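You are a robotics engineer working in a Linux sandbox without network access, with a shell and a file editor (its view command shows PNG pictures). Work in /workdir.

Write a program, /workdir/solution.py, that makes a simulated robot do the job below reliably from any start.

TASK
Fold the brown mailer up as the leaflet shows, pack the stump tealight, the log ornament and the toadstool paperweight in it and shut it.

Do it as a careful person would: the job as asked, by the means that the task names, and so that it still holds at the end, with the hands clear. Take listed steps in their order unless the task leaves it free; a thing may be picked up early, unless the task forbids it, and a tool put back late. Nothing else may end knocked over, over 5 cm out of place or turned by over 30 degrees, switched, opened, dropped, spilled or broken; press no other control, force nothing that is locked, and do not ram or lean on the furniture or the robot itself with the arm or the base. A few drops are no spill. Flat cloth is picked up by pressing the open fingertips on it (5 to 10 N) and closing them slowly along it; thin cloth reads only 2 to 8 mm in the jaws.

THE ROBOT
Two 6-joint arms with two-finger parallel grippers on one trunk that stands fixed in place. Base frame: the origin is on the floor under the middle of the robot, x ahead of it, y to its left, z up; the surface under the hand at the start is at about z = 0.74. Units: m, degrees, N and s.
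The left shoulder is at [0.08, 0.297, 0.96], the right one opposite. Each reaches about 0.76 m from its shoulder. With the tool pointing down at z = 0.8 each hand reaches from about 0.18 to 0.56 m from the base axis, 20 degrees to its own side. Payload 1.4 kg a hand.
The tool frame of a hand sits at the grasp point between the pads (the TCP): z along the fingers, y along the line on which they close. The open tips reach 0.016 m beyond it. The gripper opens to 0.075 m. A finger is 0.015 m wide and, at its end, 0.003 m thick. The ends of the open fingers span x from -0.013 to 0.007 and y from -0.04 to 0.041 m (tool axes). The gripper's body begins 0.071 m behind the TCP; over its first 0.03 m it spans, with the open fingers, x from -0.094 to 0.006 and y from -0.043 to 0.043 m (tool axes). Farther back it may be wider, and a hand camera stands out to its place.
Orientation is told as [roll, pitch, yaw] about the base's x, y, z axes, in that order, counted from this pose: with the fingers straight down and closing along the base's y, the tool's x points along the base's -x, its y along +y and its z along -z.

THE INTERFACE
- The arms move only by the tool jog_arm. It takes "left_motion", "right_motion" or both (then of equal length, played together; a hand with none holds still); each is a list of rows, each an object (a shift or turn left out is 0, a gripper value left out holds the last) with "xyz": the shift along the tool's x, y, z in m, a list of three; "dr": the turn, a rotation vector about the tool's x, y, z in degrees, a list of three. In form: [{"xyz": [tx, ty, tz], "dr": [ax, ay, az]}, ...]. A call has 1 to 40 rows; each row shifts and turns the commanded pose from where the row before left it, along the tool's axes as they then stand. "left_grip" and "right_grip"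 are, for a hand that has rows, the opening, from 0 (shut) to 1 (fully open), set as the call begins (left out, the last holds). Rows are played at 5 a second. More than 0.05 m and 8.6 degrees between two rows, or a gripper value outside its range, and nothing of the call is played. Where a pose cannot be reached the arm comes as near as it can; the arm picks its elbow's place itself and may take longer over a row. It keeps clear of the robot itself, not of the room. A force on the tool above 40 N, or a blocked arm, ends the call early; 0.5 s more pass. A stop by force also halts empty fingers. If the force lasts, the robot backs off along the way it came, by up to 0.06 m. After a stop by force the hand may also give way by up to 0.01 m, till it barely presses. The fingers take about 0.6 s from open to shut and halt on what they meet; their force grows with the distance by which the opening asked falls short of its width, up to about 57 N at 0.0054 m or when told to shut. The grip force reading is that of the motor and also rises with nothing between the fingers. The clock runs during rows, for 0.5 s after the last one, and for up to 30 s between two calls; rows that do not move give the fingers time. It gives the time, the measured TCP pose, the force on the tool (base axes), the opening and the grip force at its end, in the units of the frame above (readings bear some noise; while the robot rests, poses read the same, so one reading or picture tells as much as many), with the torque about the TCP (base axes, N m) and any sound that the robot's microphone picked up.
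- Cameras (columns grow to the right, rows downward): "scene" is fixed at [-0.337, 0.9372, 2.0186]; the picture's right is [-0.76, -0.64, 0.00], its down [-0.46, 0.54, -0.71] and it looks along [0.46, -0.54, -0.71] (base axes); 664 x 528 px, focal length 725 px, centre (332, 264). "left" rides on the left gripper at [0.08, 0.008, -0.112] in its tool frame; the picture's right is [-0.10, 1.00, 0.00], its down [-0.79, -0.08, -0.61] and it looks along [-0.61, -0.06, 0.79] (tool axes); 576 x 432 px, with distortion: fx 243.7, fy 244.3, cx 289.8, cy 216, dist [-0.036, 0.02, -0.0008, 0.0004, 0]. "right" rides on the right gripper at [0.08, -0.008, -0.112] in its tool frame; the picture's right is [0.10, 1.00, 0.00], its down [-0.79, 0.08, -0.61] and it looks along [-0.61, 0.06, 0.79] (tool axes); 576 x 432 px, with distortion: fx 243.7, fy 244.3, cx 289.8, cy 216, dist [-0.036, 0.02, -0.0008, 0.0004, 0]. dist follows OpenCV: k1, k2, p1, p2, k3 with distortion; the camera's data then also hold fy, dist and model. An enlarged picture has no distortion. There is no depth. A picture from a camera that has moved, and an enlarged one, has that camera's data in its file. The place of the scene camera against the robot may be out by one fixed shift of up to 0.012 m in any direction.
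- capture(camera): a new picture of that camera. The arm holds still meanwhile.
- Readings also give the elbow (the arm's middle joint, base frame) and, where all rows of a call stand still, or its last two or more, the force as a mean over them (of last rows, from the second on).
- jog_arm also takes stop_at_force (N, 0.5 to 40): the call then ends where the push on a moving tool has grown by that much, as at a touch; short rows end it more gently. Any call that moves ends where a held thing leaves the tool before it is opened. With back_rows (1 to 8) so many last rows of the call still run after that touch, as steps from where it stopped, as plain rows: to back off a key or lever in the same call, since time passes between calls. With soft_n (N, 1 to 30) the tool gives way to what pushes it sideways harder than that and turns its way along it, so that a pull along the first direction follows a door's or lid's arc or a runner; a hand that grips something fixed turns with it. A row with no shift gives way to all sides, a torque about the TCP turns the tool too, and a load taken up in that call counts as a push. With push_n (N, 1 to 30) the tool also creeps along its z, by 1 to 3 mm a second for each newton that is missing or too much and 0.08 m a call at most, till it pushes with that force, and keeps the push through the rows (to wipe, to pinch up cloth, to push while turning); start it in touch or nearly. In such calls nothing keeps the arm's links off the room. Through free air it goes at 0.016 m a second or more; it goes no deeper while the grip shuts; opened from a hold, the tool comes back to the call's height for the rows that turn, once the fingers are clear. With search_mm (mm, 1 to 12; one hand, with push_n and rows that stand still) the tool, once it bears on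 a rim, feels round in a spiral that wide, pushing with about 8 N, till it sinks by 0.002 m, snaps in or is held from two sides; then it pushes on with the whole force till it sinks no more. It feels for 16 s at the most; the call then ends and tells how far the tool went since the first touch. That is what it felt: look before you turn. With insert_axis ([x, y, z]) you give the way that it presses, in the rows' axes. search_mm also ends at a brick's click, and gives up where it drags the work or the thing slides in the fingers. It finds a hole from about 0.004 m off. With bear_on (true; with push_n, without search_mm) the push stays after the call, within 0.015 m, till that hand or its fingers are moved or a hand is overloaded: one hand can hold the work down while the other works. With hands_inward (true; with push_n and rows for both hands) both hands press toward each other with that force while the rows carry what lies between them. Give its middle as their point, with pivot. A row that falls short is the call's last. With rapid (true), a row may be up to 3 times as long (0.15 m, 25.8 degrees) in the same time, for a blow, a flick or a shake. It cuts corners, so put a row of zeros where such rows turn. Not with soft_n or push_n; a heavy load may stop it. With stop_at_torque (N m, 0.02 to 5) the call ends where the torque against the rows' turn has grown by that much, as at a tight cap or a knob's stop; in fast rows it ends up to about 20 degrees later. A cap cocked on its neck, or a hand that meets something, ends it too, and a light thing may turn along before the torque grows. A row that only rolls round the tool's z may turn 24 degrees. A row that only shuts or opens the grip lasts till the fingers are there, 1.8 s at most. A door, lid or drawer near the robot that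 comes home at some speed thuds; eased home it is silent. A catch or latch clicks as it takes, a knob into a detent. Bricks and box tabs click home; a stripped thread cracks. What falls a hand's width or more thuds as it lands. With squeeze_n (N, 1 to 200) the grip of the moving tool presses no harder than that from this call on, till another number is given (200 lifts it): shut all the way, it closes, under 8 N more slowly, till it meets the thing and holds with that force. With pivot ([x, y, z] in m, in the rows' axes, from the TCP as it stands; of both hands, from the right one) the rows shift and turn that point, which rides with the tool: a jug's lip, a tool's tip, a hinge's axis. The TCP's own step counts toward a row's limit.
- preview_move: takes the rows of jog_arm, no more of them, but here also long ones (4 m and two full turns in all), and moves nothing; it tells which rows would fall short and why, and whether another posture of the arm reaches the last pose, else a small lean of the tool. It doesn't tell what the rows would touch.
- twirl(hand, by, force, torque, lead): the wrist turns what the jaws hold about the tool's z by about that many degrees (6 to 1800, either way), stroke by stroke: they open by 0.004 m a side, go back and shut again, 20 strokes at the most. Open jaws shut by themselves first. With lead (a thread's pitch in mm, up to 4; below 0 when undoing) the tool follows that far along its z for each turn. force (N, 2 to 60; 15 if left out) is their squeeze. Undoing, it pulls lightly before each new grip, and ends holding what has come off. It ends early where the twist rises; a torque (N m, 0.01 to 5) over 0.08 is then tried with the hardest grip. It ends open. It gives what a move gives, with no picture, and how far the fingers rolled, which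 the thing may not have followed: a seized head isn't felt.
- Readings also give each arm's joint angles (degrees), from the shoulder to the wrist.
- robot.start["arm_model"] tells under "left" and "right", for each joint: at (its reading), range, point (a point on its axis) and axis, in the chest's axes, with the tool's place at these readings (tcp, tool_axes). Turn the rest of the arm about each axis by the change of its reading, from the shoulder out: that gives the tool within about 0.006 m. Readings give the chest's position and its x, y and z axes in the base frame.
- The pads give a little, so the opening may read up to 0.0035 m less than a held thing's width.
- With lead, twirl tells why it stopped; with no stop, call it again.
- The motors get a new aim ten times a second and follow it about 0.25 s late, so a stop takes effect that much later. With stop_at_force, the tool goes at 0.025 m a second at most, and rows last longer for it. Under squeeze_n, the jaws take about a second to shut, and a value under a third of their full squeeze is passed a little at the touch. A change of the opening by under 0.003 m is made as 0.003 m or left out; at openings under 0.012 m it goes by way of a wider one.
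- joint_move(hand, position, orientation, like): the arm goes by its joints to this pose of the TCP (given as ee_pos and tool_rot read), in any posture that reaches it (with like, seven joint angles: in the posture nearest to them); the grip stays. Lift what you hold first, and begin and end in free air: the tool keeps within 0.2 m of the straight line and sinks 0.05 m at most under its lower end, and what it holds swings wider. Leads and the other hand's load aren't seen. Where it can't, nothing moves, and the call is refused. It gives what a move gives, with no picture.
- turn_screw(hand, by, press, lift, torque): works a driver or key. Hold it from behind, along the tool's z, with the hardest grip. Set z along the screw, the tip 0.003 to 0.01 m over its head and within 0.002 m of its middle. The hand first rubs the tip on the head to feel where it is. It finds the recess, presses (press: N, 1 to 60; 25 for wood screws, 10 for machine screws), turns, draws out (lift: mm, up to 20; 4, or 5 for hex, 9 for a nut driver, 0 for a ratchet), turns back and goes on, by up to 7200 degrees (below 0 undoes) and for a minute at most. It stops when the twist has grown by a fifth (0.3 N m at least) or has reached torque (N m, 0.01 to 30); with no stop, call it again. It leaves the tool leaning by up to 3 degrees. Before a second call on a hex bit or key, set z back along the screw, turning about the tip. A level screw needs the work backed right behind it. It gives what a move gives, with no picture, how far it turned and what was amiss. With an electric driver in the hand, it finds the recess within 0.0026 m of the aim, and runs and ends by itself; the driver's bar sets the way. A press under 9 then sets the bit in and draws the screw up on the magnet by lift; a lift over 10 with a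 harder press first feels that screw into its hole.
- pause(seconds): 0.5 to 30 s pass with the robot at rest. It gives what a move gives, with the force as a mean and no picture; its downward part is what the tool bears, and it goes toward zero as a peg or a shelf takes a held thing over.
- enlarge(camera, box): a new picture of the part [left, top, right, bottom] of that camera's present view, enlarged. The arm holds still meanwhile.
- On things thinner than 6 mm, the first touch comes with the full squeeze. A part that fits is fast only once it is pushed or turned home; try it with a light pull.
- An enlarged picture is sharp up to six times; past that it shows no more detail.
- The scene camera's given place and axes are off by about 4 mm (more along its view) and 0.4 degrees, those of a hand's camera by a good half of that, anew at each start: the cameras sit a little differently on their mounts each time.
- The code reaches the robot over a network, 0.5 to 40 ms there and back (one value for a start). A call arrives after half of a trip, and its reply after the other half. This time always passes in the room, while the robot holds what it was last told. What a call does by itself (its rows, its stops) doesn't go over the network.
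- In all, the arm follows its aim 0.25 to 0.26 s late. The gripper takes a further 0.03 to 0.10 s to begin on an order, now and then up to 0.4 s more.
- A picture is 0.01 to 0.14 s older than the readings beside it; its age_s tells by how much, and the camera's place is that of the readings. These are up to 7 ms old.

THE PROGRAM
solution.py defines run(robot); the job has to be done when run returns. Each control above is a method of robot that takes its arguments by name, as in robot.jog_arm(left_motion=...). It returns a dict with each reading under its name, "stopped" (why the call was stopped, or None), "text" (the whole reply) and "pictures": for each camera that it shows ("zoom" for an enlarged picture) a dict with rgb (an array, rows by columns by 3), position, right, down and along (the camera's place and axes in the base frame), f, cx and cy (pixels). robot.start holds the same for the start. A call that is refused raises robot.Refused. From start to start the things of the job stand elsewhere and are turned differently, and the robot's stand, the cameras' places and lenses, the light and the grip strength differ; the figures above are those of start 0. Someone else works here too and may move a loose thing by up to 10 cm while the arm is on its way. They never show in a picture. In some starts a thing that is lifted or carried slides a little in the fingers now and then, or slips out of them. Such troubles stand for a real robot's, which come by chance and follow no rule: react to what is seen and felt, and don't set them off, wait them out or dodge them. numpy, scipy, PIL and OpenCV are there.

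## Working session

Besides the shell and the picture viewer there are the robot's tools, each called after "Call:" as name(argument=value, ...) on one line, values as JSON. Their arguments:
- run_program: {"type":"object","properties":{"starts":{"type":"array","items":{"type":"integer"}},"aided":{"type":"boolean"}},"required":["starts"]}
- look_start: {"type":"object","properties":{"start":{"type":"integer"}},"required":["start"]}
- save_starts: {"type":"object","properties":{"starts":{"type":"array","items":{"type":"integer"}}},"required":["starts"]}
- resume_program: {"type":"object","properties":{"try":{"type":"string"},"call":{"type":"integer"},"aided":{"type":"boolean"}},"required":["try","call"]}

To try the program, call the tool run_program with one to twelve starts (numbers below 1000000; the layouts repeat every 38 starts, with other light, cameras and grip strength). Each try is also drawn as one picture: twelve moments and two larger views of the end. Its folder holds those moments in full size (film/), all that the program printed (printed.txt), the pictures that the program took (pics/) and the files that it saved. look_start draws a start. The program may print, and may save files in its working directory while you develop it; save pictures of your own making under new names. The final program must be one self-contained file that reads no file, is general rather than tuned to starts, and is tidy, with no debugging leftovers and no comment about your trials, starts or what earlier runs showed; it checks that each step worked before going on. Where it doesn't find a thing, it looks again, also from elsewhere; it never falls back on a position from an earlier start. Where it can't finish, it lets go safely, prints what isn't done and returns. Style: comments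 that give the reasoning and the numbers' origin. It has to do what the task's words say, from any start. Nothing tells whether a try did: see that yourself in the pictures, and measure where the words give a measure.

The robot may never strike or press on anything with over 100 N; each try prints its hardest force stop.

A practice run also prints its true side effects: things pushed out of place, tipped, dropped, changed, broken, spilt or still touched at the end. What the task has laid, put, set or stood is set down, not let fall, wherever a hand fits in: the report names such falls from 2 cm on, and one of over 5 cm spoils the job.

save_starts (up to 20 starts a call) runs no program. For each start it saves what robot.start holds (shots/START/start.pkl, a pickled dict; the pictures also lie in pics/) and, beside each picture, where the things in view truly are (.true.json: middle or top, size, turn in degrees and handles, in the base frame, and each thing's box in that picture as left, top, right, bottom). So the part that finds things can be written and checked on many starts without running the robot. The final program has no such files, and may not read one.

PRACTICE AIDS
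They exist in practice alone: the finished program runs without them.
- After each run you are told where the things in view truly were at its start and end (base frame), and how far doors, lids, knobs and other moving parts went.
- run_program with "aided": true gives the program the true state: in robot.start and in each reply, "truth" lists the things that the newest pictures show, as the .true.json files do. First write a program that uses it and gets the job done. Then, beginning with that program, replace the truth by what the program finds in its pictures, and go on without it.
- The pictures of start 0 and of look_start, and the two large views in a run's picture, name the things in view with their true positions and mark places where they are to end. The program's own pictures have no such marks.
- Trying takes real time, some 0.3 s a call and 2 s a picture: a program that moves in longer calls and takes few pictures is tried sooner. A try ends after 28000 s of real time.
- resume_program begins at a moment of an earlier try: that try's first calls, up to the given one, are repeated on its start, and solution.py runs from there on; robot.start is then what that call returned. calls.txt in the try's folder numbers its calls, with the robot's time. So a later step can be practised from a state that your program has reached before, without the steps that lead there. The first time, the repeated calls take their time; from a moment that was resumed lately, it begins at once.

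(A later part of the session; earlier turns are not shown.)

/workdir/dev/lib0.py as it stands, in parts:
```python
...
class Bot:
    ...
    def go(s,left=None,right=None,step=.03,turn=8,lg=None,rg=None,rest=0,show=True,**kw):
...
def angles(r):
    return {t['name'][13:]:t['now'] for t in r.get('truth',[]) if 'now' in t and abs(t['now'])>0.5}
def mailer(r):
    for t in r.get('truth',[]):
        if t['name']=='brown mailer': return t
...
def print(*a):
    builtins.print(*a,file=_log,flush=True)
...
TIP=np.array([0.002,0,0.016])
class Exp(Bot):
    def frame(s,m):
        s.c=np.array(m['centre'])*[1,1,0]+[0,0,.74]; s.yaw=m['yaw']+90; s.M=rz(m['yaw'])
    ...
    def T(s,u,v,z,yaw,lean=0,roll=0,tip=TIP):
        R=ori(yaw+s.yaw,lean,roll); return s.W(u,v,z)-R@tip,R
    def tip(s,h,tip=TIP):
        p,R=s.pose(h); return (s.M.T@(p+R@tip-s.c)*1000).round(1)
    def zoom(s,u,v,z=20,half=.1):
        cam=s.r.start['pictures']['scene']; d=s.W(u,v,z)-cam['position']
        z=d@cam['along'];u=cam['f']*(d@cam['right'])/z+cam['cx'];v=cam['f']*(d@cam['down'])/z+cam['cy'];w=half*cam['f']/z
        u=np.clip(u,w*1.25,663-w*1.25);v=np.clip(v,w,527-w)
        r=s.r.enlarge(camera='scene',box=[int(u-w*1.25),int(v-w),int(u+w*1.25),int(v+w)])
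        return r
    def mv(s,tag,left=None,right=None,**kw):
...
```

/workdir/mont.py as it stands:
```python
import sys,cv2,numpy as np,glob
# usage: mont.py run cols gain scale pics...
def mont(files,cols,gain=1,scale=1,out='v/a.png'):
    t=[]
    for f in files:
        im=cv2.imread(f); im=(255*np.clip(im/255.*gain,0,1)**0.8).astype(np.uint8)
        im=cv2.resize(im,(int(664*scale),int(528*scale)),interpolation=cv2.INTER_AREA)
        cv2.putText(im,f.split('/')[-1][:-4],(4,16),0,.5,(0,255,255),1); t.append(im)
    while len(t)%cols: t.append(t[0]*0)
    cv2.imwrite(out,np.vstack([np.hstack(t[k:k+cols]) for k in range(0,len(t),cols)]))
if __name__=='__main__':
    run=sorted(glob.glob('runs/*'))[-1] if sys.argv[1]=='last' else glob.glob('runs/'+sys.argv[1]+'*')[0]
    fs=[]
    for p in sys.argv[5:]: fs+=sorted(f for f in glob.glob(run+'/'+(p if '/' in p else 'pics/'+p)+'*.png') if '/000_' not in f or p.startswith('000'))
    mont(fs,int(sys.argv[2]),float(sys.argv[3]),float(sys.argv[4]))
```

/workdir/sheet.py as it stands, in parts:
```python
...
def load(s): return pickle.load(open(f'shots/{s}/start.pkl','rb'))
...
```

View /workdir/v/a.png

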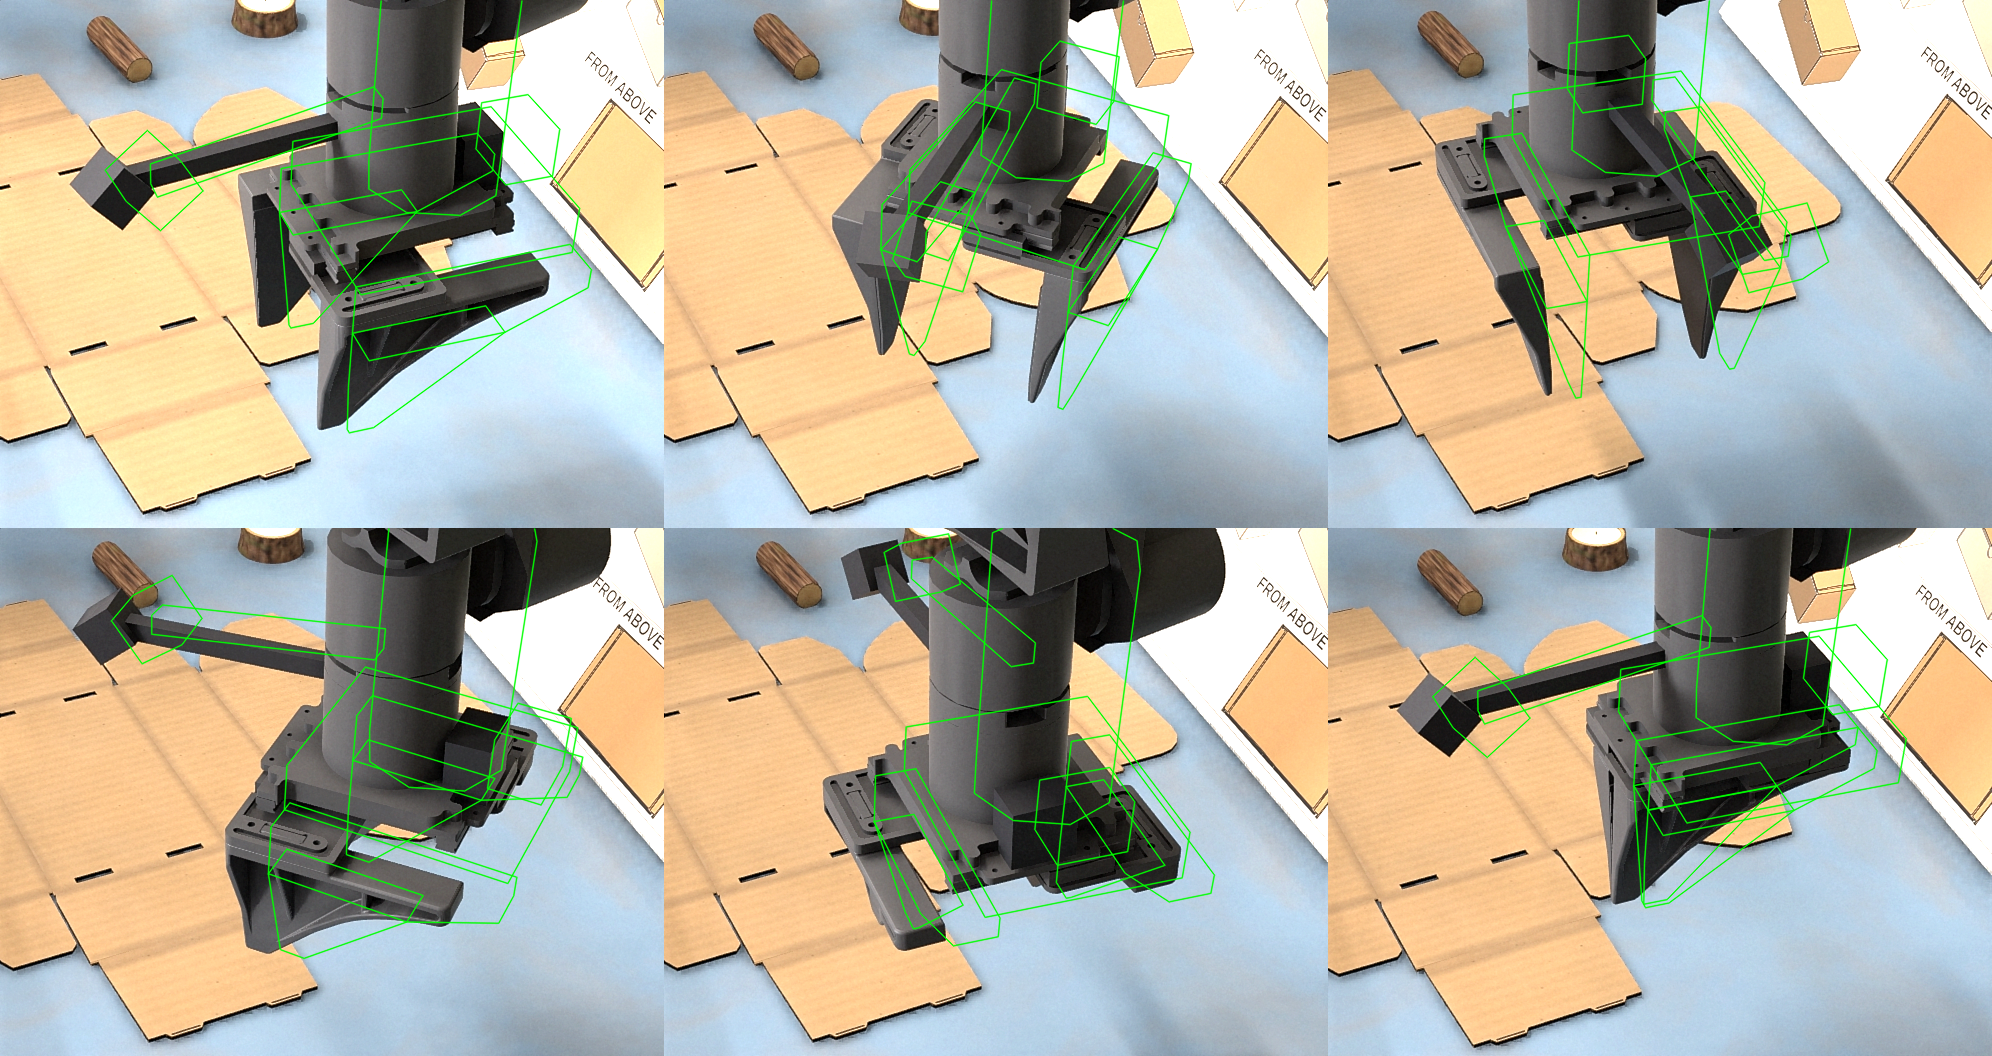

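```bash
cd /workdir; cat > dev/e4.py <<'E'
def run(robot):
    b=Exp(robot); b.frame(mailer(robot.start)); T=b.T
    A=np.array([0.002,.0125,.016])
    b.tip=lambda h,tip=None: Exp.tip(b,h,A if h=='right' else TIP)
    def arc(th,r,roll=-20): return T(45,-54-r*np.cos(np.radians(th)),1.5+r*np.sin(np.radians(th)),90,15,roll,A)
    b.mv('up',left=[T(-65,20,80,-70,30)],right=[T(45,-122,80,90,15,-20,A)],lg=0,rg=.333)
    robot.capture(camera='scene')
    b.mv('down',left=[T(-65,20,10,-70,30),T(-65,20,-12,-70,30)])
    b.mv('down',right=[T(45,-122,10,90,15,-20,A),T(45,-122,-4,90,15,-20,A)])
    b.zoom(45,-110,0,.07)
    b.mv('in',right=[T(45,-96,-4,90,15,-20,A)],step=.005)
    b.mv('lift',right=[arc(t,42) for t in (5,15,25,35,45)],step=.006)
    b.zoom(45,-90,20,.09)
    b.mv('lift',right=[arc(t,42) for t in (55,65,75)],step=.006)
    b.zoom(45,-90,20,.09)
    b.mv('off',right=[arc(70,80),arc(30,90)])
    r=robot.pause(seconds=3); print(angles(r))
    for th in (75,90,105,120,135):
        b.mv('low',right=[arc(10,75),arc(12,50)])
        b.mv('push%d'%th,right=[arc(t,48,-35) for t in range(30,th+1,15)],step=.01)
        b.zoom(45,-70,20,.09)
        b.mv('back',right=[arc(t,48,-35) for t in range(th,15,-15)]+[arc(15,75)],step=.015)
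        r=robot.pause(seconds=3); print(angles(r))
    r=robot.pause(seconds=20); print(angles(r))
E
cat dev/lib0.py dev/e4.py > solution.py
```

```text
(no output)
```

Call:
run_program(starts=[20], aided=true)

```text
start 20: the program ran to its end; ended at 95 s after 38 calls; force stops 0; side effects: mailer is still touched; picture: runs/008_start20/film.png
truly, at the start (base frame, m): brown mailer middle [0.405, 0.087, 0.741], turned -84.0 degrees; stump tealight middle [0.617, 0.336, 0.75], turned -89.0 degrees; brown mailer inside top [0.409, 0.088, 0.743], turned -84.0 degrees; log ornament middle [0.492, 0.313, 0.75], turned 100.0 degrees; toadstool paperweight middle [0.406, -0.281, 0.75], turned 74.0 degrees; brown mailer right front ear middle [0.336, -0.035, 0.741], turned to -0.0 degrees (shut 90.0, open 0.0); brown mailer left front ear middle [0.311, 0.191, 0.741], turned to -0.0 degrees (shut 90.0, open 0.0); brown mailer left outer wall middle [0.391, 0.21, 0.741], turned to -0.0 degrees (shut 90.0, open 0.0); brown mailer left wall top middle [0.388, 0.242, 0.741], turned to 0.0 degrees (shut 90.0, open 0.0); brown mailer left inner wall middle [0.384, 0.274, 0.741], turned to 0.0 degrees (shut 90.0, open 0.0); brown mailer front wall middle [0.322, 0.078, 0.741], turned to 0.0 degrees (shut 90.0, open 0.0); brown mailer right outer wall middle [0.418, -0.035, 0.741], turned to -0.0 degrees (shut 90.0, open 0.0); brown mailer right wall top middle [0.422, -0.068, 0.741], turned to 0.0 degrees (shut 90.0, open 0.0); brown mailer left back ear middle [0.474, 0.209, 0.741], turned to 0.0 degrees (shut 90.0, open 0.0); brown mailer right inner wall middle [0.425, -0.1, 0.741], turned to 0.0 degrees (shut 90.0, open 0.0); brown mailer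 back wall middle [0.488, 0.096, 0.741], turned to -0.0 degrees (shut 90.0, open 0.0)
truly, at the end (base frame, m): brown mailer middle [0.413, 0.085, 0.741], turned -82.0 degrees; stump tealight middle [0.617, 0.336, 0.75], turned -89.0 degrees; brown mailer inside top [0.417, 0.085, 0.743], turned -82.0 degrees; log ornament middle [0.492, 0.313, 0.75], turned 100.0 degrees; toadstool paperweight middle [0.406, -0.281, 0.75], turned 74.0 degrees; brown mailer left outer wall middle [0.396, 0.206, 0.742], turned to 0.0 degrees (shut 90.0, open 0.0); brown mailer front wall middle [0.331, 0.073, 0.742], turned to 0.1 degrees (shut 90.0, open 0.0); brown mailer left back ear middle [0.478, 0.209, 0.742], turned to 0.1 degrees (shut 90.0, open 0.0); brown mailer left wall top middle [0.391, 0.239, 0.742], turned to -0.0 degrees (shut 90.0, open 0.0); brown mailer back wall middle [0.496, 0.097, 0.741], turned to 0.0 degrees (shut 90.0, open 0.0); brown mailer right front ear middle [0.348, -0.04, 0.742], turned to -0.0 degrees (shut 90.0, open 0.0); brown mailer left front ear middle [0.316, 0.185, 0.742], turned to 0.0 degrees (shut 90.0, open 0.0); brown mailer left inner wall middle [0.386, 0.271, 0.742], turned to -0.0 degrees (shut 90.0, open 0.0); brown mailer left lid wing middle [0.563, 0.211, 0.742], turned to 0.0 degrees (shut 90.0, open 0.0); brown mailer lid middle [0.577, 0.108, 0.742], turned to -0.0 degrees (shut 90.0, open 0.0); brown mailer right outer wall middle [0.431, -0.037, 0.742], turned to -0.0 degrees (shut 90.0, open 0.0)
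truly, parts that move: brown mailer right front ear turns from 90 (shut) to 0 (open) degrees: -0 at the start, -0 to -0 on the way, -0 at the end; brown mailer left front ear turns from 90 (shut) to 0 (open) degrees: -0 at the start, -0 to -0 on the way, 0 at the end; brown mailer left outer wall turns from 90 (shut) to 0 (open) degrees: -0 at the start, -0 to -0 on the way, 0 at the end; brown mailer left wall top turns from 90 (shut) to 0 (open) degrees: 0 at the start, 0 to 0 on the way, -0 at the end; brown mailer left inner wall turns from 90 (shut) to 0 (open) degrees: 0 at the start, 0 to 0 on the way, -0 at the end; brown mailer front wall turns from 90 (shut) to 0 (open) degrees: 0 at the start, 0 to 0.1 on the way, 0.1 at the end; brown mailer right outer wall turns from 90 (shut) to 0 (open) degrees: -0 at the start, -0 to -0 on the way, -0 at the end; brown mailer right wall top turns from 90 (shut) to 0 (open) degrees: 0 at the start, 0 to 0 on the way, -0 at the end
```

```bash
cd /workdir; d=$(ls -d runs/* | tail -1); cat $d/log.txt | cut -c1-260; python3 mont.py last 4 1.6 .6 '*zoom'
```

```text
up l cmd [-65.  20.  80.] tip [-64.8  20.3  83.1] F [0.5 0.1 0.4] r cmd [  45. -110.   84.] tip [  44.5 -120.4   82.2] F [-0.3  0.3  0.6] {} [0. 0. 1.] -84.0 0
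down l cmd [-65.  20. -12.] tip [-63.1  24.2   6.9] F [-2.9 -3.7 12. ] {} [0. 1. 1.] -84.0 0
down r cmd [  45. -110.    0.] tip [  44.9 -120.3   -0.9] F [ 0.5 -0.9  4.4] {} [0. 1. 1.] -84.0 0
in r cmd [ 45. -84.   0.] tip [  45.5 -102.7   -1. ] F [ 1.6 -2.6  2.3] {} [3. 7. 1.] -82.0 0
lift r cmd [ 45. -72.  35.] tip [ 46.3 -85.9  26.8] F [-0.1 -0.7 -0.2] {} [3. 7. 1.] -82.0 0
lift r cmd [ 45. -53.  46.] tip [ 45.1 -64.4  42.5] F [ 1.4 -1.1  0.2] {} [3. 7. 1.] -82.0 0
off r cmd [  45. -120.   51.] tip [  47.9 -131.2   43. ] F [-1.   1.  -0.3] {} [3. 7. 1.] -82.0 0
{}
low r cmd [ 45. -91.  16.] tip [  47.4 -104.6   14.8] F [ 1.2 -0.9  1. ] {} [3. 7. 1.] -82.0 0
push75 r cmd [ 45. -56.  55.] tip [ 47.3 -67.2  45. ] F [ 1.1 -0.5 -0. ] {} [3. 7. 1.] -82.0 0
back r cmd [  45. -115.   25.] tip [  45.9 -127.3   19.8] F [ 0.2  0.  -0.3] {} [3. 7. 1.] -82.0 0
{}
low r cmd [ 45. -91.  16.] tip [  46.7 -103.1   15.2] F [ 1.7 -1.   0.5] {} [3. 7. 1.] -82.0 0
push90 r cmd [ 45. -44.  57.] tip [ 45.3 -53.8  52.6] F [ 1.  -1.1  0.3] {} [3. 7. 1.] -82.0 0
back r cmd [  45. -115.   25.] tip [  45.6 -125.9   21.4] F [ 0.6 -0.4  0.2] {} [3. 7. 1.] -82.0 0
{}
low r cmd [ 45. -91.  16.] tip [  45.7 -104.4   13.8] F [ 1.1 -0.7  0.1] {} [3. 8. 1.] -82.0 0
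push105 r cmd [ 45. -31.  55.] tip [ 43.9 -42.   51.2] F [ 1.  -1.   0.4] {} [3. 8. 1.] -82.0 0
back r cmd [  45. -115.   25.] tip [  46.1 -127.3   20.5] F [ 1.2 -1.  -0.1] {} [3. 8. 1.] -82.0 0
{}
low r cmd [ 45. -91.  16.] tip [  45.4 -103.    14.6] F [ 1.3 -0.8  0.6] {} [3. 8. 1.] -82.0 0
push120 r cmd [ 45. -20.  50.] tip [ 45.4 -31.2  47.5] F [ 0.9 -1.5  0.4] {} [3. 8. 1.] -82.0 0
back r cmd [  45. -115.   25.] tip [  46.1 -126.9   20.9] F [ 0.5 -0.7 -0.4] {} [3. 8. 1.] -82.0 0
{}
low r cmd [ 45. -91.  16.] tip [  45.4 -100.9   16.3] F [ 1.2 -1.2  0.1] {} [3. 8. 1.] -82.0 0
push135 r cmd [ 45. -10.  43.] tip [ 46.9 -22.4  37.7] F [ 1.2 -1.6  0.7] {} [3. 8. 1.] -82.0 0
back r cmd [  45. -115.   25.] tip [  45.4 -126.7   22.1] F [ 0.  -0.  -0.1] {} [3. 8. 1.] -82.0 0
{}
{}
```

View /workdir/v/a.png

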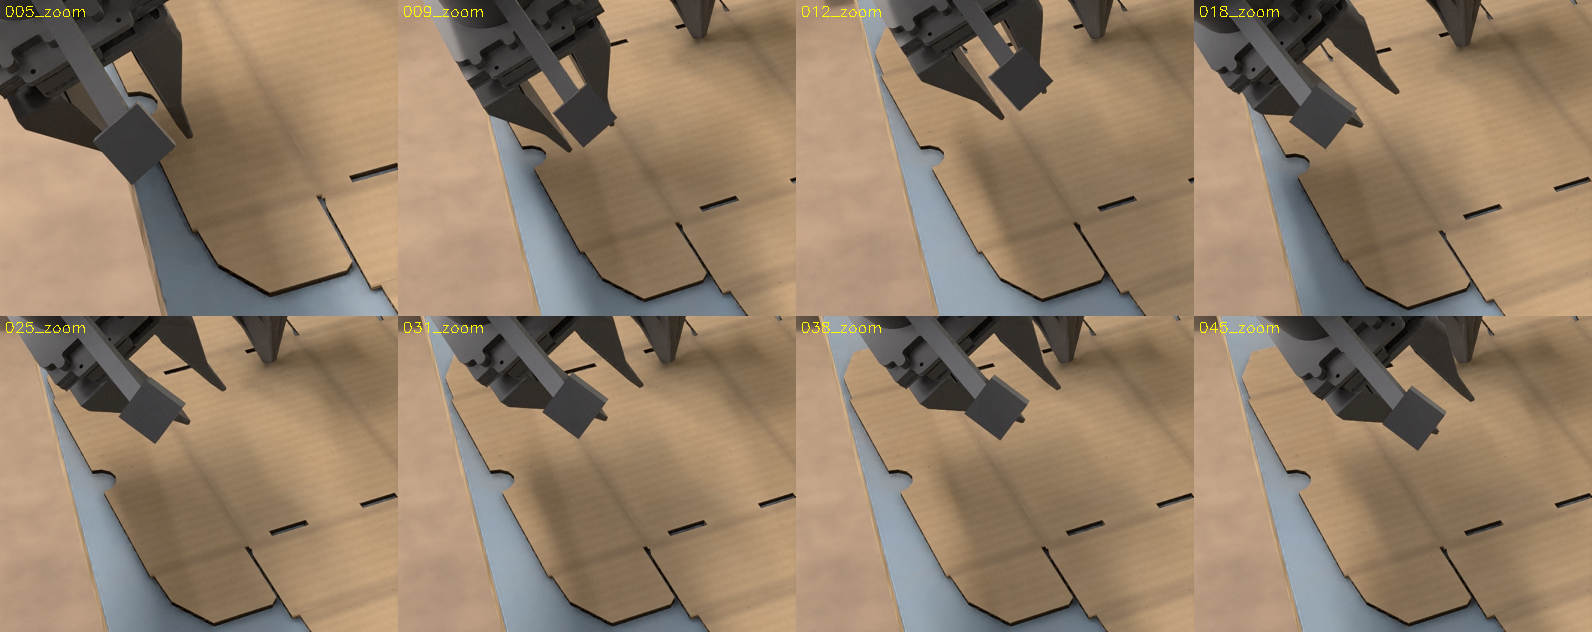

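```bash
cd /workdir; cat > dev/e4.py <<'E'
def run(robot):
    b=Exp(robot); b.frame(mailer(robot.start))
    (front if b.c[1]>.05 else side)(robot,b)
def front(robot,b):
    T=b.T
    A=np.array([0.002,.0125,.016])
    b.tip=lambda h,tip=None: Exp.tip(b,h,A if h=='right' else TIP)
    def arc(th,r,roll=-20,u=-25): return T(u,-54-r*np.cos(np.radians(th)),1.5+r*np.sin(np.radians(th)),90,25,roll,A)
    b.mv('up',left=[T(-25,40,80,-80,30,-15)],right=[T(-25,-122,80,90,25,-20,A)],lg=0,rg=.333)
    robot.capture(camera='scene')
    b.mv('down',left=[T(-25,40,10,-80,30,-15),T(-25,40,-14,-80,30,-15)],right=[T(-25,-122,10,90,25,-20,A),T(-25,-122,-4,90,25,-20,A)])
    b.mv('in',right=[T(-25,-96,-4,90,25,-20,A)],step=.007)
    b.mv('lift',right=[arc(t,42) for t in (5,15,25,35,45)],step=.008)
    b.zoom(0,-90,20,.09)
    b.mv('lift',right=[arc(t,42) for t in (55,65,75)],step=.008)
    b.mv('off',right=[arc(70,80),arc(30,90)])
    r=robot.pause(seconds=1); print(angles(r))
    for th in (75,90,105,120,135):
        if not angles(r): return
        b.mv('push%d'%th,right=[arc(10,75,-35,40),arc(12,50,-35,40)]+[arc(t,48,-35,40) for t in range(30,th+1,15)],step=.015)
        b.zoom(0,-70,20,.09)
        r=b.mv('back',right=[arc(t,48,-35,40) for t in range(th,15,-15)]+[arc(15,75,-35,40)],step=.025)
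    r=robot.pause(seconds=5); print(angles(r))
def side(robot,b):
    T=b.T
    A=np.array([0,-.0125,.016])
    b.tip=lambda h,tip=None: Exp.tip(b,h,A if h=='right' else TIP)
    def arc(th,r,roll=20): return T(93+r*np.cos(np.radians(th)),0,1.5+r*np.sin(np.radians(th)),0,0,roll,A)
    b.mv('up',left=[T(-40,0,80,-70,30)],right=[T(230,0,80,0,0,20,A)],lg=0,rg=.333)
    robot.capture(camera='scene')
    b.mv('down',left=[T(-40,0,10,-70,30),T(-40,0,-12,-70,30)],right=[T(230,0,10,0,0,20,A),T(230,0,-4,0,0,20,A)])
    b.mv('in',right=[T(200,0,-4,0,0,20,A)],step=.007)
    b.mv('lift',right=[arc(t,108) for t in (5,10,15,20)],step=.008)
    b.mv('lift',right=[arc(t,110) for t in (25,30,35,40)],step=.008)
    b.zoom(150,0,20,.12)
    b.mv('lift',right=[arc(t,110) for t in (45,50,55,60)],step=.008)
    r=b.mv('off',right=[arc(55,150),arc(10,150)])
    for th in (75,90,105,120):
        if not angles(r): return
        b.mv('push%d'%th,right=[arc(5,130,40),arc(12,50,40)]+[arc(t,48,40) for t in range(30,th+1,15)],step=.015)
        b.zoom(120,0,40,.12)
        r=b.mv('back',right=[arc(t,48,40) for t in range(th,15,-15)]+[arc(5,130,40)],step=.025)
    r=robot.pause(seconds=5); print(angles(r))
E
cat dev/lib0.py dev/e4.py > solution.py
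```

```text
(no output)
```

Call:
run_program(starts=[20,22], aided=true)

```text
start 20: the program ran to its end; ended at 14 s after 9 calls; force stops 0; side effects: mailer is still touched; picture: runs/009_start20/film.png
truly, at the start (base frame, m): brown mailer middle [0.405, 0.087, 0.741], turned -84.0 degrees; stump tealight middle [0.617, 0.336, 0.75], turned -89.0 degrees; brown mailer inside top [0.409, 0.088, 0.743], turned -84.0 degrees; log ornament middle [0.492, 0.313, 0.75], turned 100.0 degrees; toadstool paperweight middle [0.406, -0.281, 0.75], turned 74.0 degrees; brown mailer right front ear middle [0.336, -0.035, 0.741], turned to -0.0 degrees (shut 90.0, open 0.0); brown mailer left front ear middle [0.311, 0.191, 0.741], turned to -0.0 degrees (shut 90.0, open 0.0); brown mailer left outer wall middle [0.391, 0.21, 0.741], turned to -0.0 degrees (shut 90.0, open 0.0); brown mailer left wall top middle [0.388, 0.242, 0.741], turned to 0.0 degrees (shut 90.0, open 0.0); brown mailer left inner wall middle [0.384, 0.274, 0.741], turned to 0.0 degrees (shut 90.0, open 0.0); brown mailer front wall middle [0.322, 0.078, 0.741], turned to 0.0 degrees (shut 90.0, open 0.0); brown mailer right outer wall middle [0.418, -0.035, 0.741], turned to -0.0 degrees (shut 90.0, open 0.0); brown mailer right wall top middle [0.422, -0.068, 0.741], turned to 0.0 degrees (shut 90.0, open 0.0); brown mailer left back ear middle [0.474, 0.209, 0.741], turned to 0.0 degrees (shut 90.0, open 0.0); brown mailer right inner wall middle [0.425, -0.1, 0.741], turned to 0.0 degrees (shut 90.0, open 0.0); brown mailer back wall middle [0.488, 0.096, 0.741], turned to -0.0 degrees (shut 90.0, open 0.0)
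truly, at the end (base frame, m): brown mailer middle [0.405, 0.087, 0.741], turned -84.0 degrees; stump tealight middle [0.617, 0.336, 0.75], turned -89.0 degrees; brown mailer inside top [0.409, 0.088, 0.743], turned -84.0 degrees; log ornament middle [0.492, 0.313, 0.75], turned 100.0 degrees; toadstool paperweight middle [0.406, -0.281, 0.75], turned 74.0 degrees; brown mailer back wall middle [0.488, 0.096, 0.742], turned to 0.0 degrees (shut 90.0, open 0.0); brown mailer front wall middle [0.322, 0.078, 0.742], turned to -0.0 degrees (shut 90.0, open 0.0); brown mailer left back ear middle [0.474, 0.209, 0.742], turned to 0.0 degrees (shut 90.0, open 0.0); brown mailer left outer wall middle [0.391, 0.209, 0.742], turned to 0.0 degrees (shut 90.0, open 0.0); brown mailer left front ear middle [0.311, 0.191, 0.742], turned to 0.0 degrees (shut 90.0, open 0.0); brown mailer lid middle [0.569, 0.105, 0.742], turned to -0.0 degrees (shut 90.0, open 0.0); brown mailer left wall top middle [0.388, 0.242, 0.742], turned to -0.0 degrees (shut 90.0, open 0.0); brown mailer left lid wing middle [0.558, 0.208, 0.742], turned to -0.0 degrees (shut 90.0, open 0.0); brown mailer right back ear middle [0.499, -0.017, 0.742], turned to 0.0 degrees (shut 90.0, open 0.0); brown mailer right front ear middle [0.336, -0.035, 0.742], turned to -0.0 degrees (shut 90.0, open 0.0); brown mailer left inner wall middle [0.384, 0.274, 0.742], turned to -0.0 degrees (shut 90.0, open 0.0)
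truly, parts that move: brown mailer right front ear turns from 90 (shut) to 0 (open) degrees: -0 at the start, -0 to -0 on the way, -0 at the end; brown mailer left front ear turns from 90 (shut) to 0 (open) degrees: -0 at the start, -0 to -0 on the way, 0 at the end; brown mailer left outer wall turns from 90 (shut) to 0 (open) degrees: -0 at the start, -0 to -0 on the way, 0 at the end; brown mailer left wall top turns from 90 (shut) to 0 (open) degrees: 0 at the start, 0 to 0 on the way, -0 at the end; brown mailer left inner wall turns from 90 (shut) to 0 (open) degrees: 0 at the start, 0 to 0 on the way, -0 at the end; brown mailer front wall turns from 90 (shut) to 0 (open) degrees: 0 at the start, 0 to 0 on the way, -0 at the end; brown mailer right outer wall turns from 90 (shut) to 0 (open) degrees: -0 at the start, -0 to -0 on the way, -0 at the end; brown mailer right wall top turns from 90 (shut) to 0 (open) degrees: 0 at the start, 0 to 0 on the way, 0 at the end

start 22: the program ran to its end; ended at 17 s after 9 calls; force stops 0; side effects: mailer is still touched; picture: runs/009_start22/film.png
truly, at the start (base frame, m): brown mailer middle [0.407, 0.004, 0.741], turned -101.0 degrees; stump tealight middle [0.324, 0.222, 0.75], turned 47.0 degrees; brown mailer inside top [0.411, 0.003, 0.743], turned -101.0 degrees; log ornament middle [0.447, 0.277, 0.75], turned -112.0 degrees; toadstool paperweight middle [0.598, -0.297, 0.75], turned -25.0 degrees; brown mailer left front ear middle [0.348, 0.131, 0.741], turned to -0.0 degrees (shut 90.0, open 0.0); brown mailer right front ear middle [0.304, -0.092, 0.741], turned to -0.0 degrees (shut 90.0, open 0.0); brown mailer front wall middle [0.325, 0.02, 0.741], turned to 0.0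 degrees (shut 90.0, open 0.0); brown mailer left outer wall middle [0.43, 0.125, 0.741], turned to -0.0 degrees (shut 90.0, open 0.0); brown mailer left wall top middle [0.437, 0.157, 0.741], turned to 0.0 degrees (shut 90.0, open 0.0); brown mailer left inner wall middle [0.443, 0.189, 0.741], turned to 0.0 degrees (shut 90.0, open 0.0); brown mailer right outer wall middle [0.383, -0.117, 0.741], turned to -0.0 degrees (shut 90.0, open 0.0); brown mailer right wall top middle [0.377, -0.149, 0.741], turned to 0.0 degrees (shut 90.0, open 0.0); brown mailer right inner wall middle [0.371, -0.181, 0.741], turned to 0.0 degrees (shut 90.0, open 0.0); brown mailer left back ear middle [0.509, 0.1, 0.741], turned to 0.0 degrees (shut 90.0, open 0.0); brown mailer right back ear middle [0.466, -0.123, 0.741], turned to 0.0 degrees (shut 90.0, open 0.0)
truly, at the end (base frame, m): brown mailer middle [0.407, 0.004, 0.741], turned -101.0 degrees; stump tealight middle [0.324, 0.222, 0.75], turned 47.0 degrees; brown mailer inside top [0.411, 0.004, 0.743], turned -101.0 degrees; log ornament middle [0.447, 0.277, 0.75], turned -112.0 degrees; toadstool paperweight middle [0.598, -0.297, 0.75], turned -25.0 degrees; brown mailer right inner wall middle [0.371, -0.18, 0.742], turned to -0.0 degrees (shut 90.0, open 0.0); brown mailer front wall middle [0.325, 0.02, 0.742], turned to 0.1 degrees (shut 90.0, open 0.0); brown mailer left outer wall middle [0.431, 0.125, 0.742], turned to 0.0 degrees (shut 90.0, open 0.0); brown mailer right wall top middle [0.377, -0.149, 0.742], turned to -0.0 degrees (shut 90.0, open 0.0); brown mailer back wall middle [0.489, -0.012, 0.741], turned to 0.0 degrees (shut 90.0, open 0.0); brown mailer left front ear middle [0.348, 0.132, 0.742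], turned to 0.0 degrees (shut 90.0, open 0.0); brown mailer left back ear middle [0.51, 0.1, 0.742], turned to 0.0 degrees (shut 90.0, open 0.0); brown mailer right outer wall middle [0.383, -0.116, 0.742], turned to 0.0 degrees (shut 90.0, open 0.0); brown mailer left wall top middle [0.437, 0.157, 0.742], turned to -0.0 degrees (shut 90.0, open 0.0); brown mailer right back ear middle [0.466, -0.123, 0.742], turned to 0.0 degrees (shut 90.0, open 0.0); brown mailer right front ear middle [0.305, -0.091, 0.742], turned to -0.0 degrees (shut 90.0, open 0.0)
truly, parts that move: brown mailer left front ear turns from 90 (shut) to 0 (open) degrees: -0 at the start, -0 to -0 on the way, 0 at the end; brown mailer right front ear turns from 90 (shut) to 0 (open) degrees: -0 at the start, -0 to -0 on the way, -0 at the end; brown mailer front wall turns from 90 (shut) to 0 (open) degrees: 0 at the start, 0 to 0.1 on the way, 0.1 at the end; brown mailer left outer wall turns from 90 (shut) to 0 (open) degrees: -0 at the start, -0 to -0 on the way, 0 at the end; brown mailer left wall top turns from 90 (shut) to 0 (open) degrees: 0 at the start, 0 to 0 on the way, -0 at the end; brown mailer left inner wall turns from 90 (shut) to 0 (open) degrees: 0 at the start, 0 to 0 on the way, 0 at the end; brown mailer right outer wall turns from 90 (shut) to 0 (open) degrees: -0 at the start, -0 to -0 on the way, 0 at the end; brown mailer right wall top turns from 90 (shut) to 0 (open) degrees: 0 at the start, 0 to 0 on the way, -0 at the end
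```

```bash
cd /workdir; for d in $(ls -d runs/* | tail -2); do echo $d; ls -la --time-style=full-iso $d | sed -n 4,6p; cat $d/log.txt | cut -c1-200; done; python3 -c "
from mont import *
mont(sorted(glob.glob('runs/009*/pics/*zoom.png')+glob.glob('runs/010*/pics/*zoom.png')),4,1.6,.6)"
```

```text
runs/009_start20
-rw-r--r--  1 agent agent    145 1970-01-01 00:00:00.000000000 +0000 calls.txt
drwxr-xr-x  2 agent agent   4096 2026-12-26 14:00:03.356493391 +0000 film
-rw-r--r--  1 agent agent 880586 1970-01-01 00:00:00.000000000 +0000 film.png
up l cmd [-25.  40.  80.] tip [-26.   39.5  83.7] F [0.2 0.4 0. ] r cmd [ -25. -110.   84.] tip [ -24.9 -121.1   81. ] F [-0.5  0.4  0.6] {} [0. 0. 1.] -84.0 0
down l cmd [-25.  40. -14.] tip [-24.6  43.4   6.8] F [-2.3 -2.1  8.2] r cmd [ -25. -110.    0.] tip [ -25.1 -119.6   -2. ] F [-0.3  0.   0.8] {} [0. 0. 1.] -84.0 0
in r cmd [-25. -84.   0.] tip [ -26.2 -114.6   -5.7] F [ 2.4 -5.4  3.1] {} [0. 0. 1.] -84.0 0
lift r cmd [-25. -72.  35.] tip [-26.2 -88.4  27.2] F [ 0.  -0.2 -1. ] {} [0. 0. 1.] -84.0 0
lift r cmd [-25. -53.  46.] tip [-27.5 -65.9  43.6] F [ 1.6 -1.5  0.6] {} [0. 0. 1.] -84.0 0
off r cmd [ -25. -120.   51.] tip [ -22.1 -132.2   42.4] F [-1.5  1.4 -1.1] {} [0. 0. 1.] -84.0 0
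{}
runs/009_start22
-rw-r--r--  1 agent agent    148 1970-01-01 00:00:00.000000000 +0000 calls.txt
drwxr-xr-x  2 agent agent   4096 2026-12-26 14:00:12.012493756 +0000 film
-rw-r--r--  1 agent agent 919916 1970-01-01 00:00:00.000000000 +0000 film.png
up l cmd [-40.  -0.  80.] tip [-41.1  -2.   81.7] F [-0.  -0.3  0.2] r cmd [218.  -2.  84.] tip [228.6   0.5  81.7] F [-0.5  0.5  0.4] {} [0. 0. 1.] -101.0 0
down l cmd [-40.  -0. -12.] tip [-39.    0.5  -7.1] F [0.2 0.1 1.1] r cmd [218.  -2.   0.] tip [231.1   1.5   0.7] F [ 1.1 -0.2  6. ] {} [0. 0. 1.] -101.0 0
in r cmd [188.  -2.   0.] tip [228.    0.6   0.7] F [ 8.9 -0.4  9.7] {} [0. 0. 1.] -101.0 0
lift r cmd [183.  -2.  43.] tip [199.1  -1.   34.4] F [ 0.  -0.1 -1.1] {} [0. 0. 1.] -101.0 0
lift r cmd [166.  -2.  76.] tip [181.5  -0.6  67.4] F [ 0.3  0.3 -1. ] {} [0. 0. 1.] -101.0 0
lift r cmd [136.  -2. 101.] tip [149.5  -0.8  94.1] F [ 0.3 -0.9 -0.4] {} [0. 0. 1.] -101.0 0
off r cmd [229.  -2.  32.] tip [240.2   0.9  26.7] F [-0.1  0.3  0.9] {} [0. 0. 1.] -101.0 0
```

View /workdir/v/a.png

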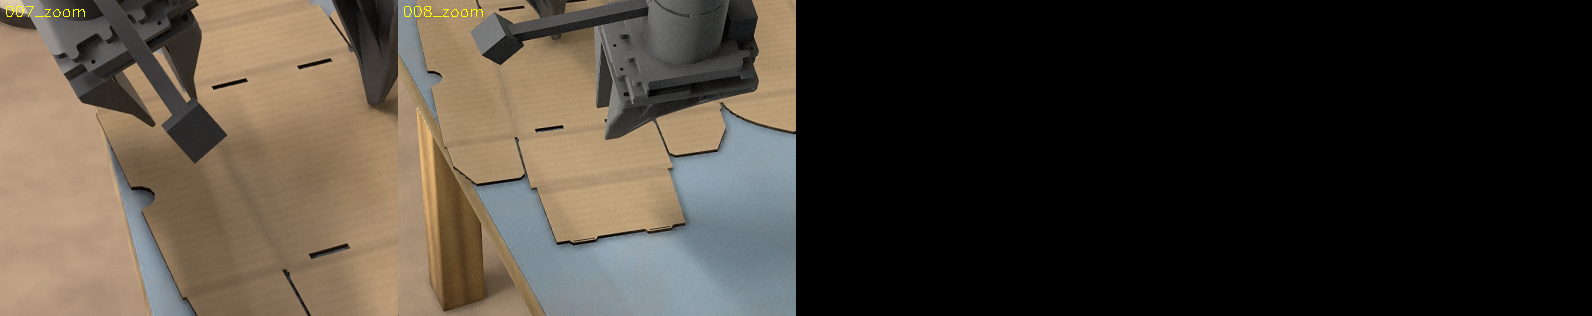

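```bash
cd /workdir; cat > dev/kin.py <<'E'
import numpy as np
from scipy.spatial.transform import Rotation as Rot
R0=np.diag([-1.,1,-1])
def rot(axis,deg):
    return Rot.from_rotvec(np.radians(deg)*np.asarray(axis,float)).as_matrix()
def rx(a): return rot((1,0,0),a)
def ry(a): return rot((0,1,0),a)
def rz(a): return rot((0,0,1),a)
def ori(yaw,lean=0,roll=0): return rz(yaw)@rx(roll)@ry(-lean)@R0
SIDE={'left':1,'right':-1}
WRIST=np.array([-44.,0,-166.3])
LIM=np.array([[-145,145],[-88,118],[2,175],[-88,88],[-88,88],[-118,118]])
def ik(hand,p,R):
    """joint angles (deg), joint points and axes (mm, base frame); None if out of reach"""
    w=p+R@WRIST; base=np.array([60.,300*SIDE[hand],960])
    az=np.arctan2(w[1]-base[1],w[0]-base[0])
    e=np.array([np.cos(az),np.sin(az),0]); n=np.array([-e[1],e[0],0]); up=np.array([0,0,1.])
    z=R[:,2]; q5=np.arcsin(np.clip(z@n,-1,1)); p4=np.arctan2(z@e,z[2])%(2*np.pi)
    l4=np.sin(p4)*e+np.cos(p4)*up; a5=np.cross(l4,n)
    j2=base+20*e; j4=w-74*l4; d=j4-j2; L=np.linalg.norm(d)
    c=(264**2+L*L-252.3**2)/(2*264*L)
    if abs(c)>1: return None
    p2=np.arctan2(d@e,d[2])-np.arccos(c); j3=j2+264*(np.sin(p2)*e+np.cos(p2)*up)
    f=j4-j3; p3=np.arctan2(f@e,f[2])%(2*np.pi)+np.radians(13.76)
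    q6=np.arctan2(-R[:,0]@np.cross(z,a5),-R[:,0]@a5)
    q=np.degrees([az,p2,p3-p2,p4-p3,q5,q6])
    return q,np.array([base,j2,j3,j4,w,w]),np.array([up,n,n,n,a5,z])
def margin(hand,p,R):
    s=ik(hand,p,R)
    return -99 if s is None else np.minimum(s[0]-LIM[:,0],LIM[:,1]-s[0]).min()
E
python3 - <<'E'
import sys;sys.path.insert(0,'dev')
from kin import *
import pickle
np.set_printoptions(precision=1,suppress=True)
for s in (0,5,12):
    st=pickle.load(open(f'shots/{s}/start.pkl','rb'))
    for h in SIDE:
        R=Rot.from_euler('xyz',st[h+'_tool_rot'],degrees=True).as_matrix()@R0
        q,P,A=ik(h,np.array(st[h+'_ee_pos'])*1000,R); print(q,st[h+'_joint angles'],P[2],st[h+'_elbow'])
E
cat > dev/e5.py <<'E'
def run(robot):
    b=Exp(robot); b.frame(mailer(robot.start)); T=b.T
    rng=np.random.default_rng(1); data=[]
    park={'left':([.3,.42,.95],R0),'right':([.3,-.42,.95],R0)}
    for h in('right','left'):
        o='left' if h=='right' else 'right'; sg=1 if h=='right' else -1
        first=True;prev=None;n=0
        while n<22:
            a=np.array([rng.uniform(-80,180)*sg,rng.uniform(-100,120),rng.uniform(25,110),sg*rng.uniform(-45,110),rng.uniform(-10,35),rng.uniform(-35,35)])
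            if prev is not None and abs(a[3]-prev[3])>45: continue
            p,R=T(*a)
            if margin(h,p*1000,R)<8: continue
            prev=a;n+=1
            kw={h:[(p,R)]}
            if first: kw[o]=[park[o]]; kw[h]=[(b.cmd[h][0]*[1,1,0]+[0,0,.95],R0)]*8+kw[h]
            first=False
            r=b.go(**kw,step=.04,turn=8.5,rest=1,lg=0 if 'left' in kw else None,rg=0 if 'right' in kw else None)
            pic=robot.capture(camera=h)['pictures'][h]
            data.append(dict(h=h,pic=pic,r={k:v for k,v in r.items() if k not in('pictures',)},cmd=b.cmd[h]))
    pickle.dump(data,open('cal.pkl','wb'))
E
cat dev/kin.py dev/lib0.py dev/e5.py > solution.py
```

```text
[-8.1  3.3 92.  84.7 -0.2 -8.2] [8.1, 3.3, 0.0, 92.1, 84.7, 89.8, 8.2] [  94.8  295.  1223.6] [0.0948, 0.295, 1.224]
[47.7 24.3 81.4 74.2 -0.2 47.5] [47.6, 24.2, 0.0, 81.4, 74.2, 90.3, 47.5] [ 146.6 -205.  1200.7] [0.1469, -0.2049, 1.2009]
[37.1  4.1 90.9 84.2  0.9 37. ] [-37.1, 4.1, 0.0, 90.9, 84.2, 90.9, -36.9] [  90.8  323.4 1223.3] [0.0909, 0.323, 1.2229]
[29.7 13.7 88.2 78.   0.3 29.9] [29.7, 13.6, 0.0, 88.2, 78.0, 89.8, 29.9] [ 131.5 -259.2 1216.5] [0.131, -0.2591, 1.2169]
[-27.    8.9  90.9  79.6  -0.3 -27.2] [27.0, 8.9, 0.0, 90.9, 79.6, 89.8, 27.1] [ 114.1  272.5 1220.8] [0.1141, 0.272, 1.2209]
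[-29.8   4.5  98.4  76.4  -0.8 -29.6] [-29.8, 4.6, 0.0, 98.4, 76.4, 90.8, -29.6] [  95.3 -320.2 1223.2] [0.096, -0.3202, 1.2229]
```

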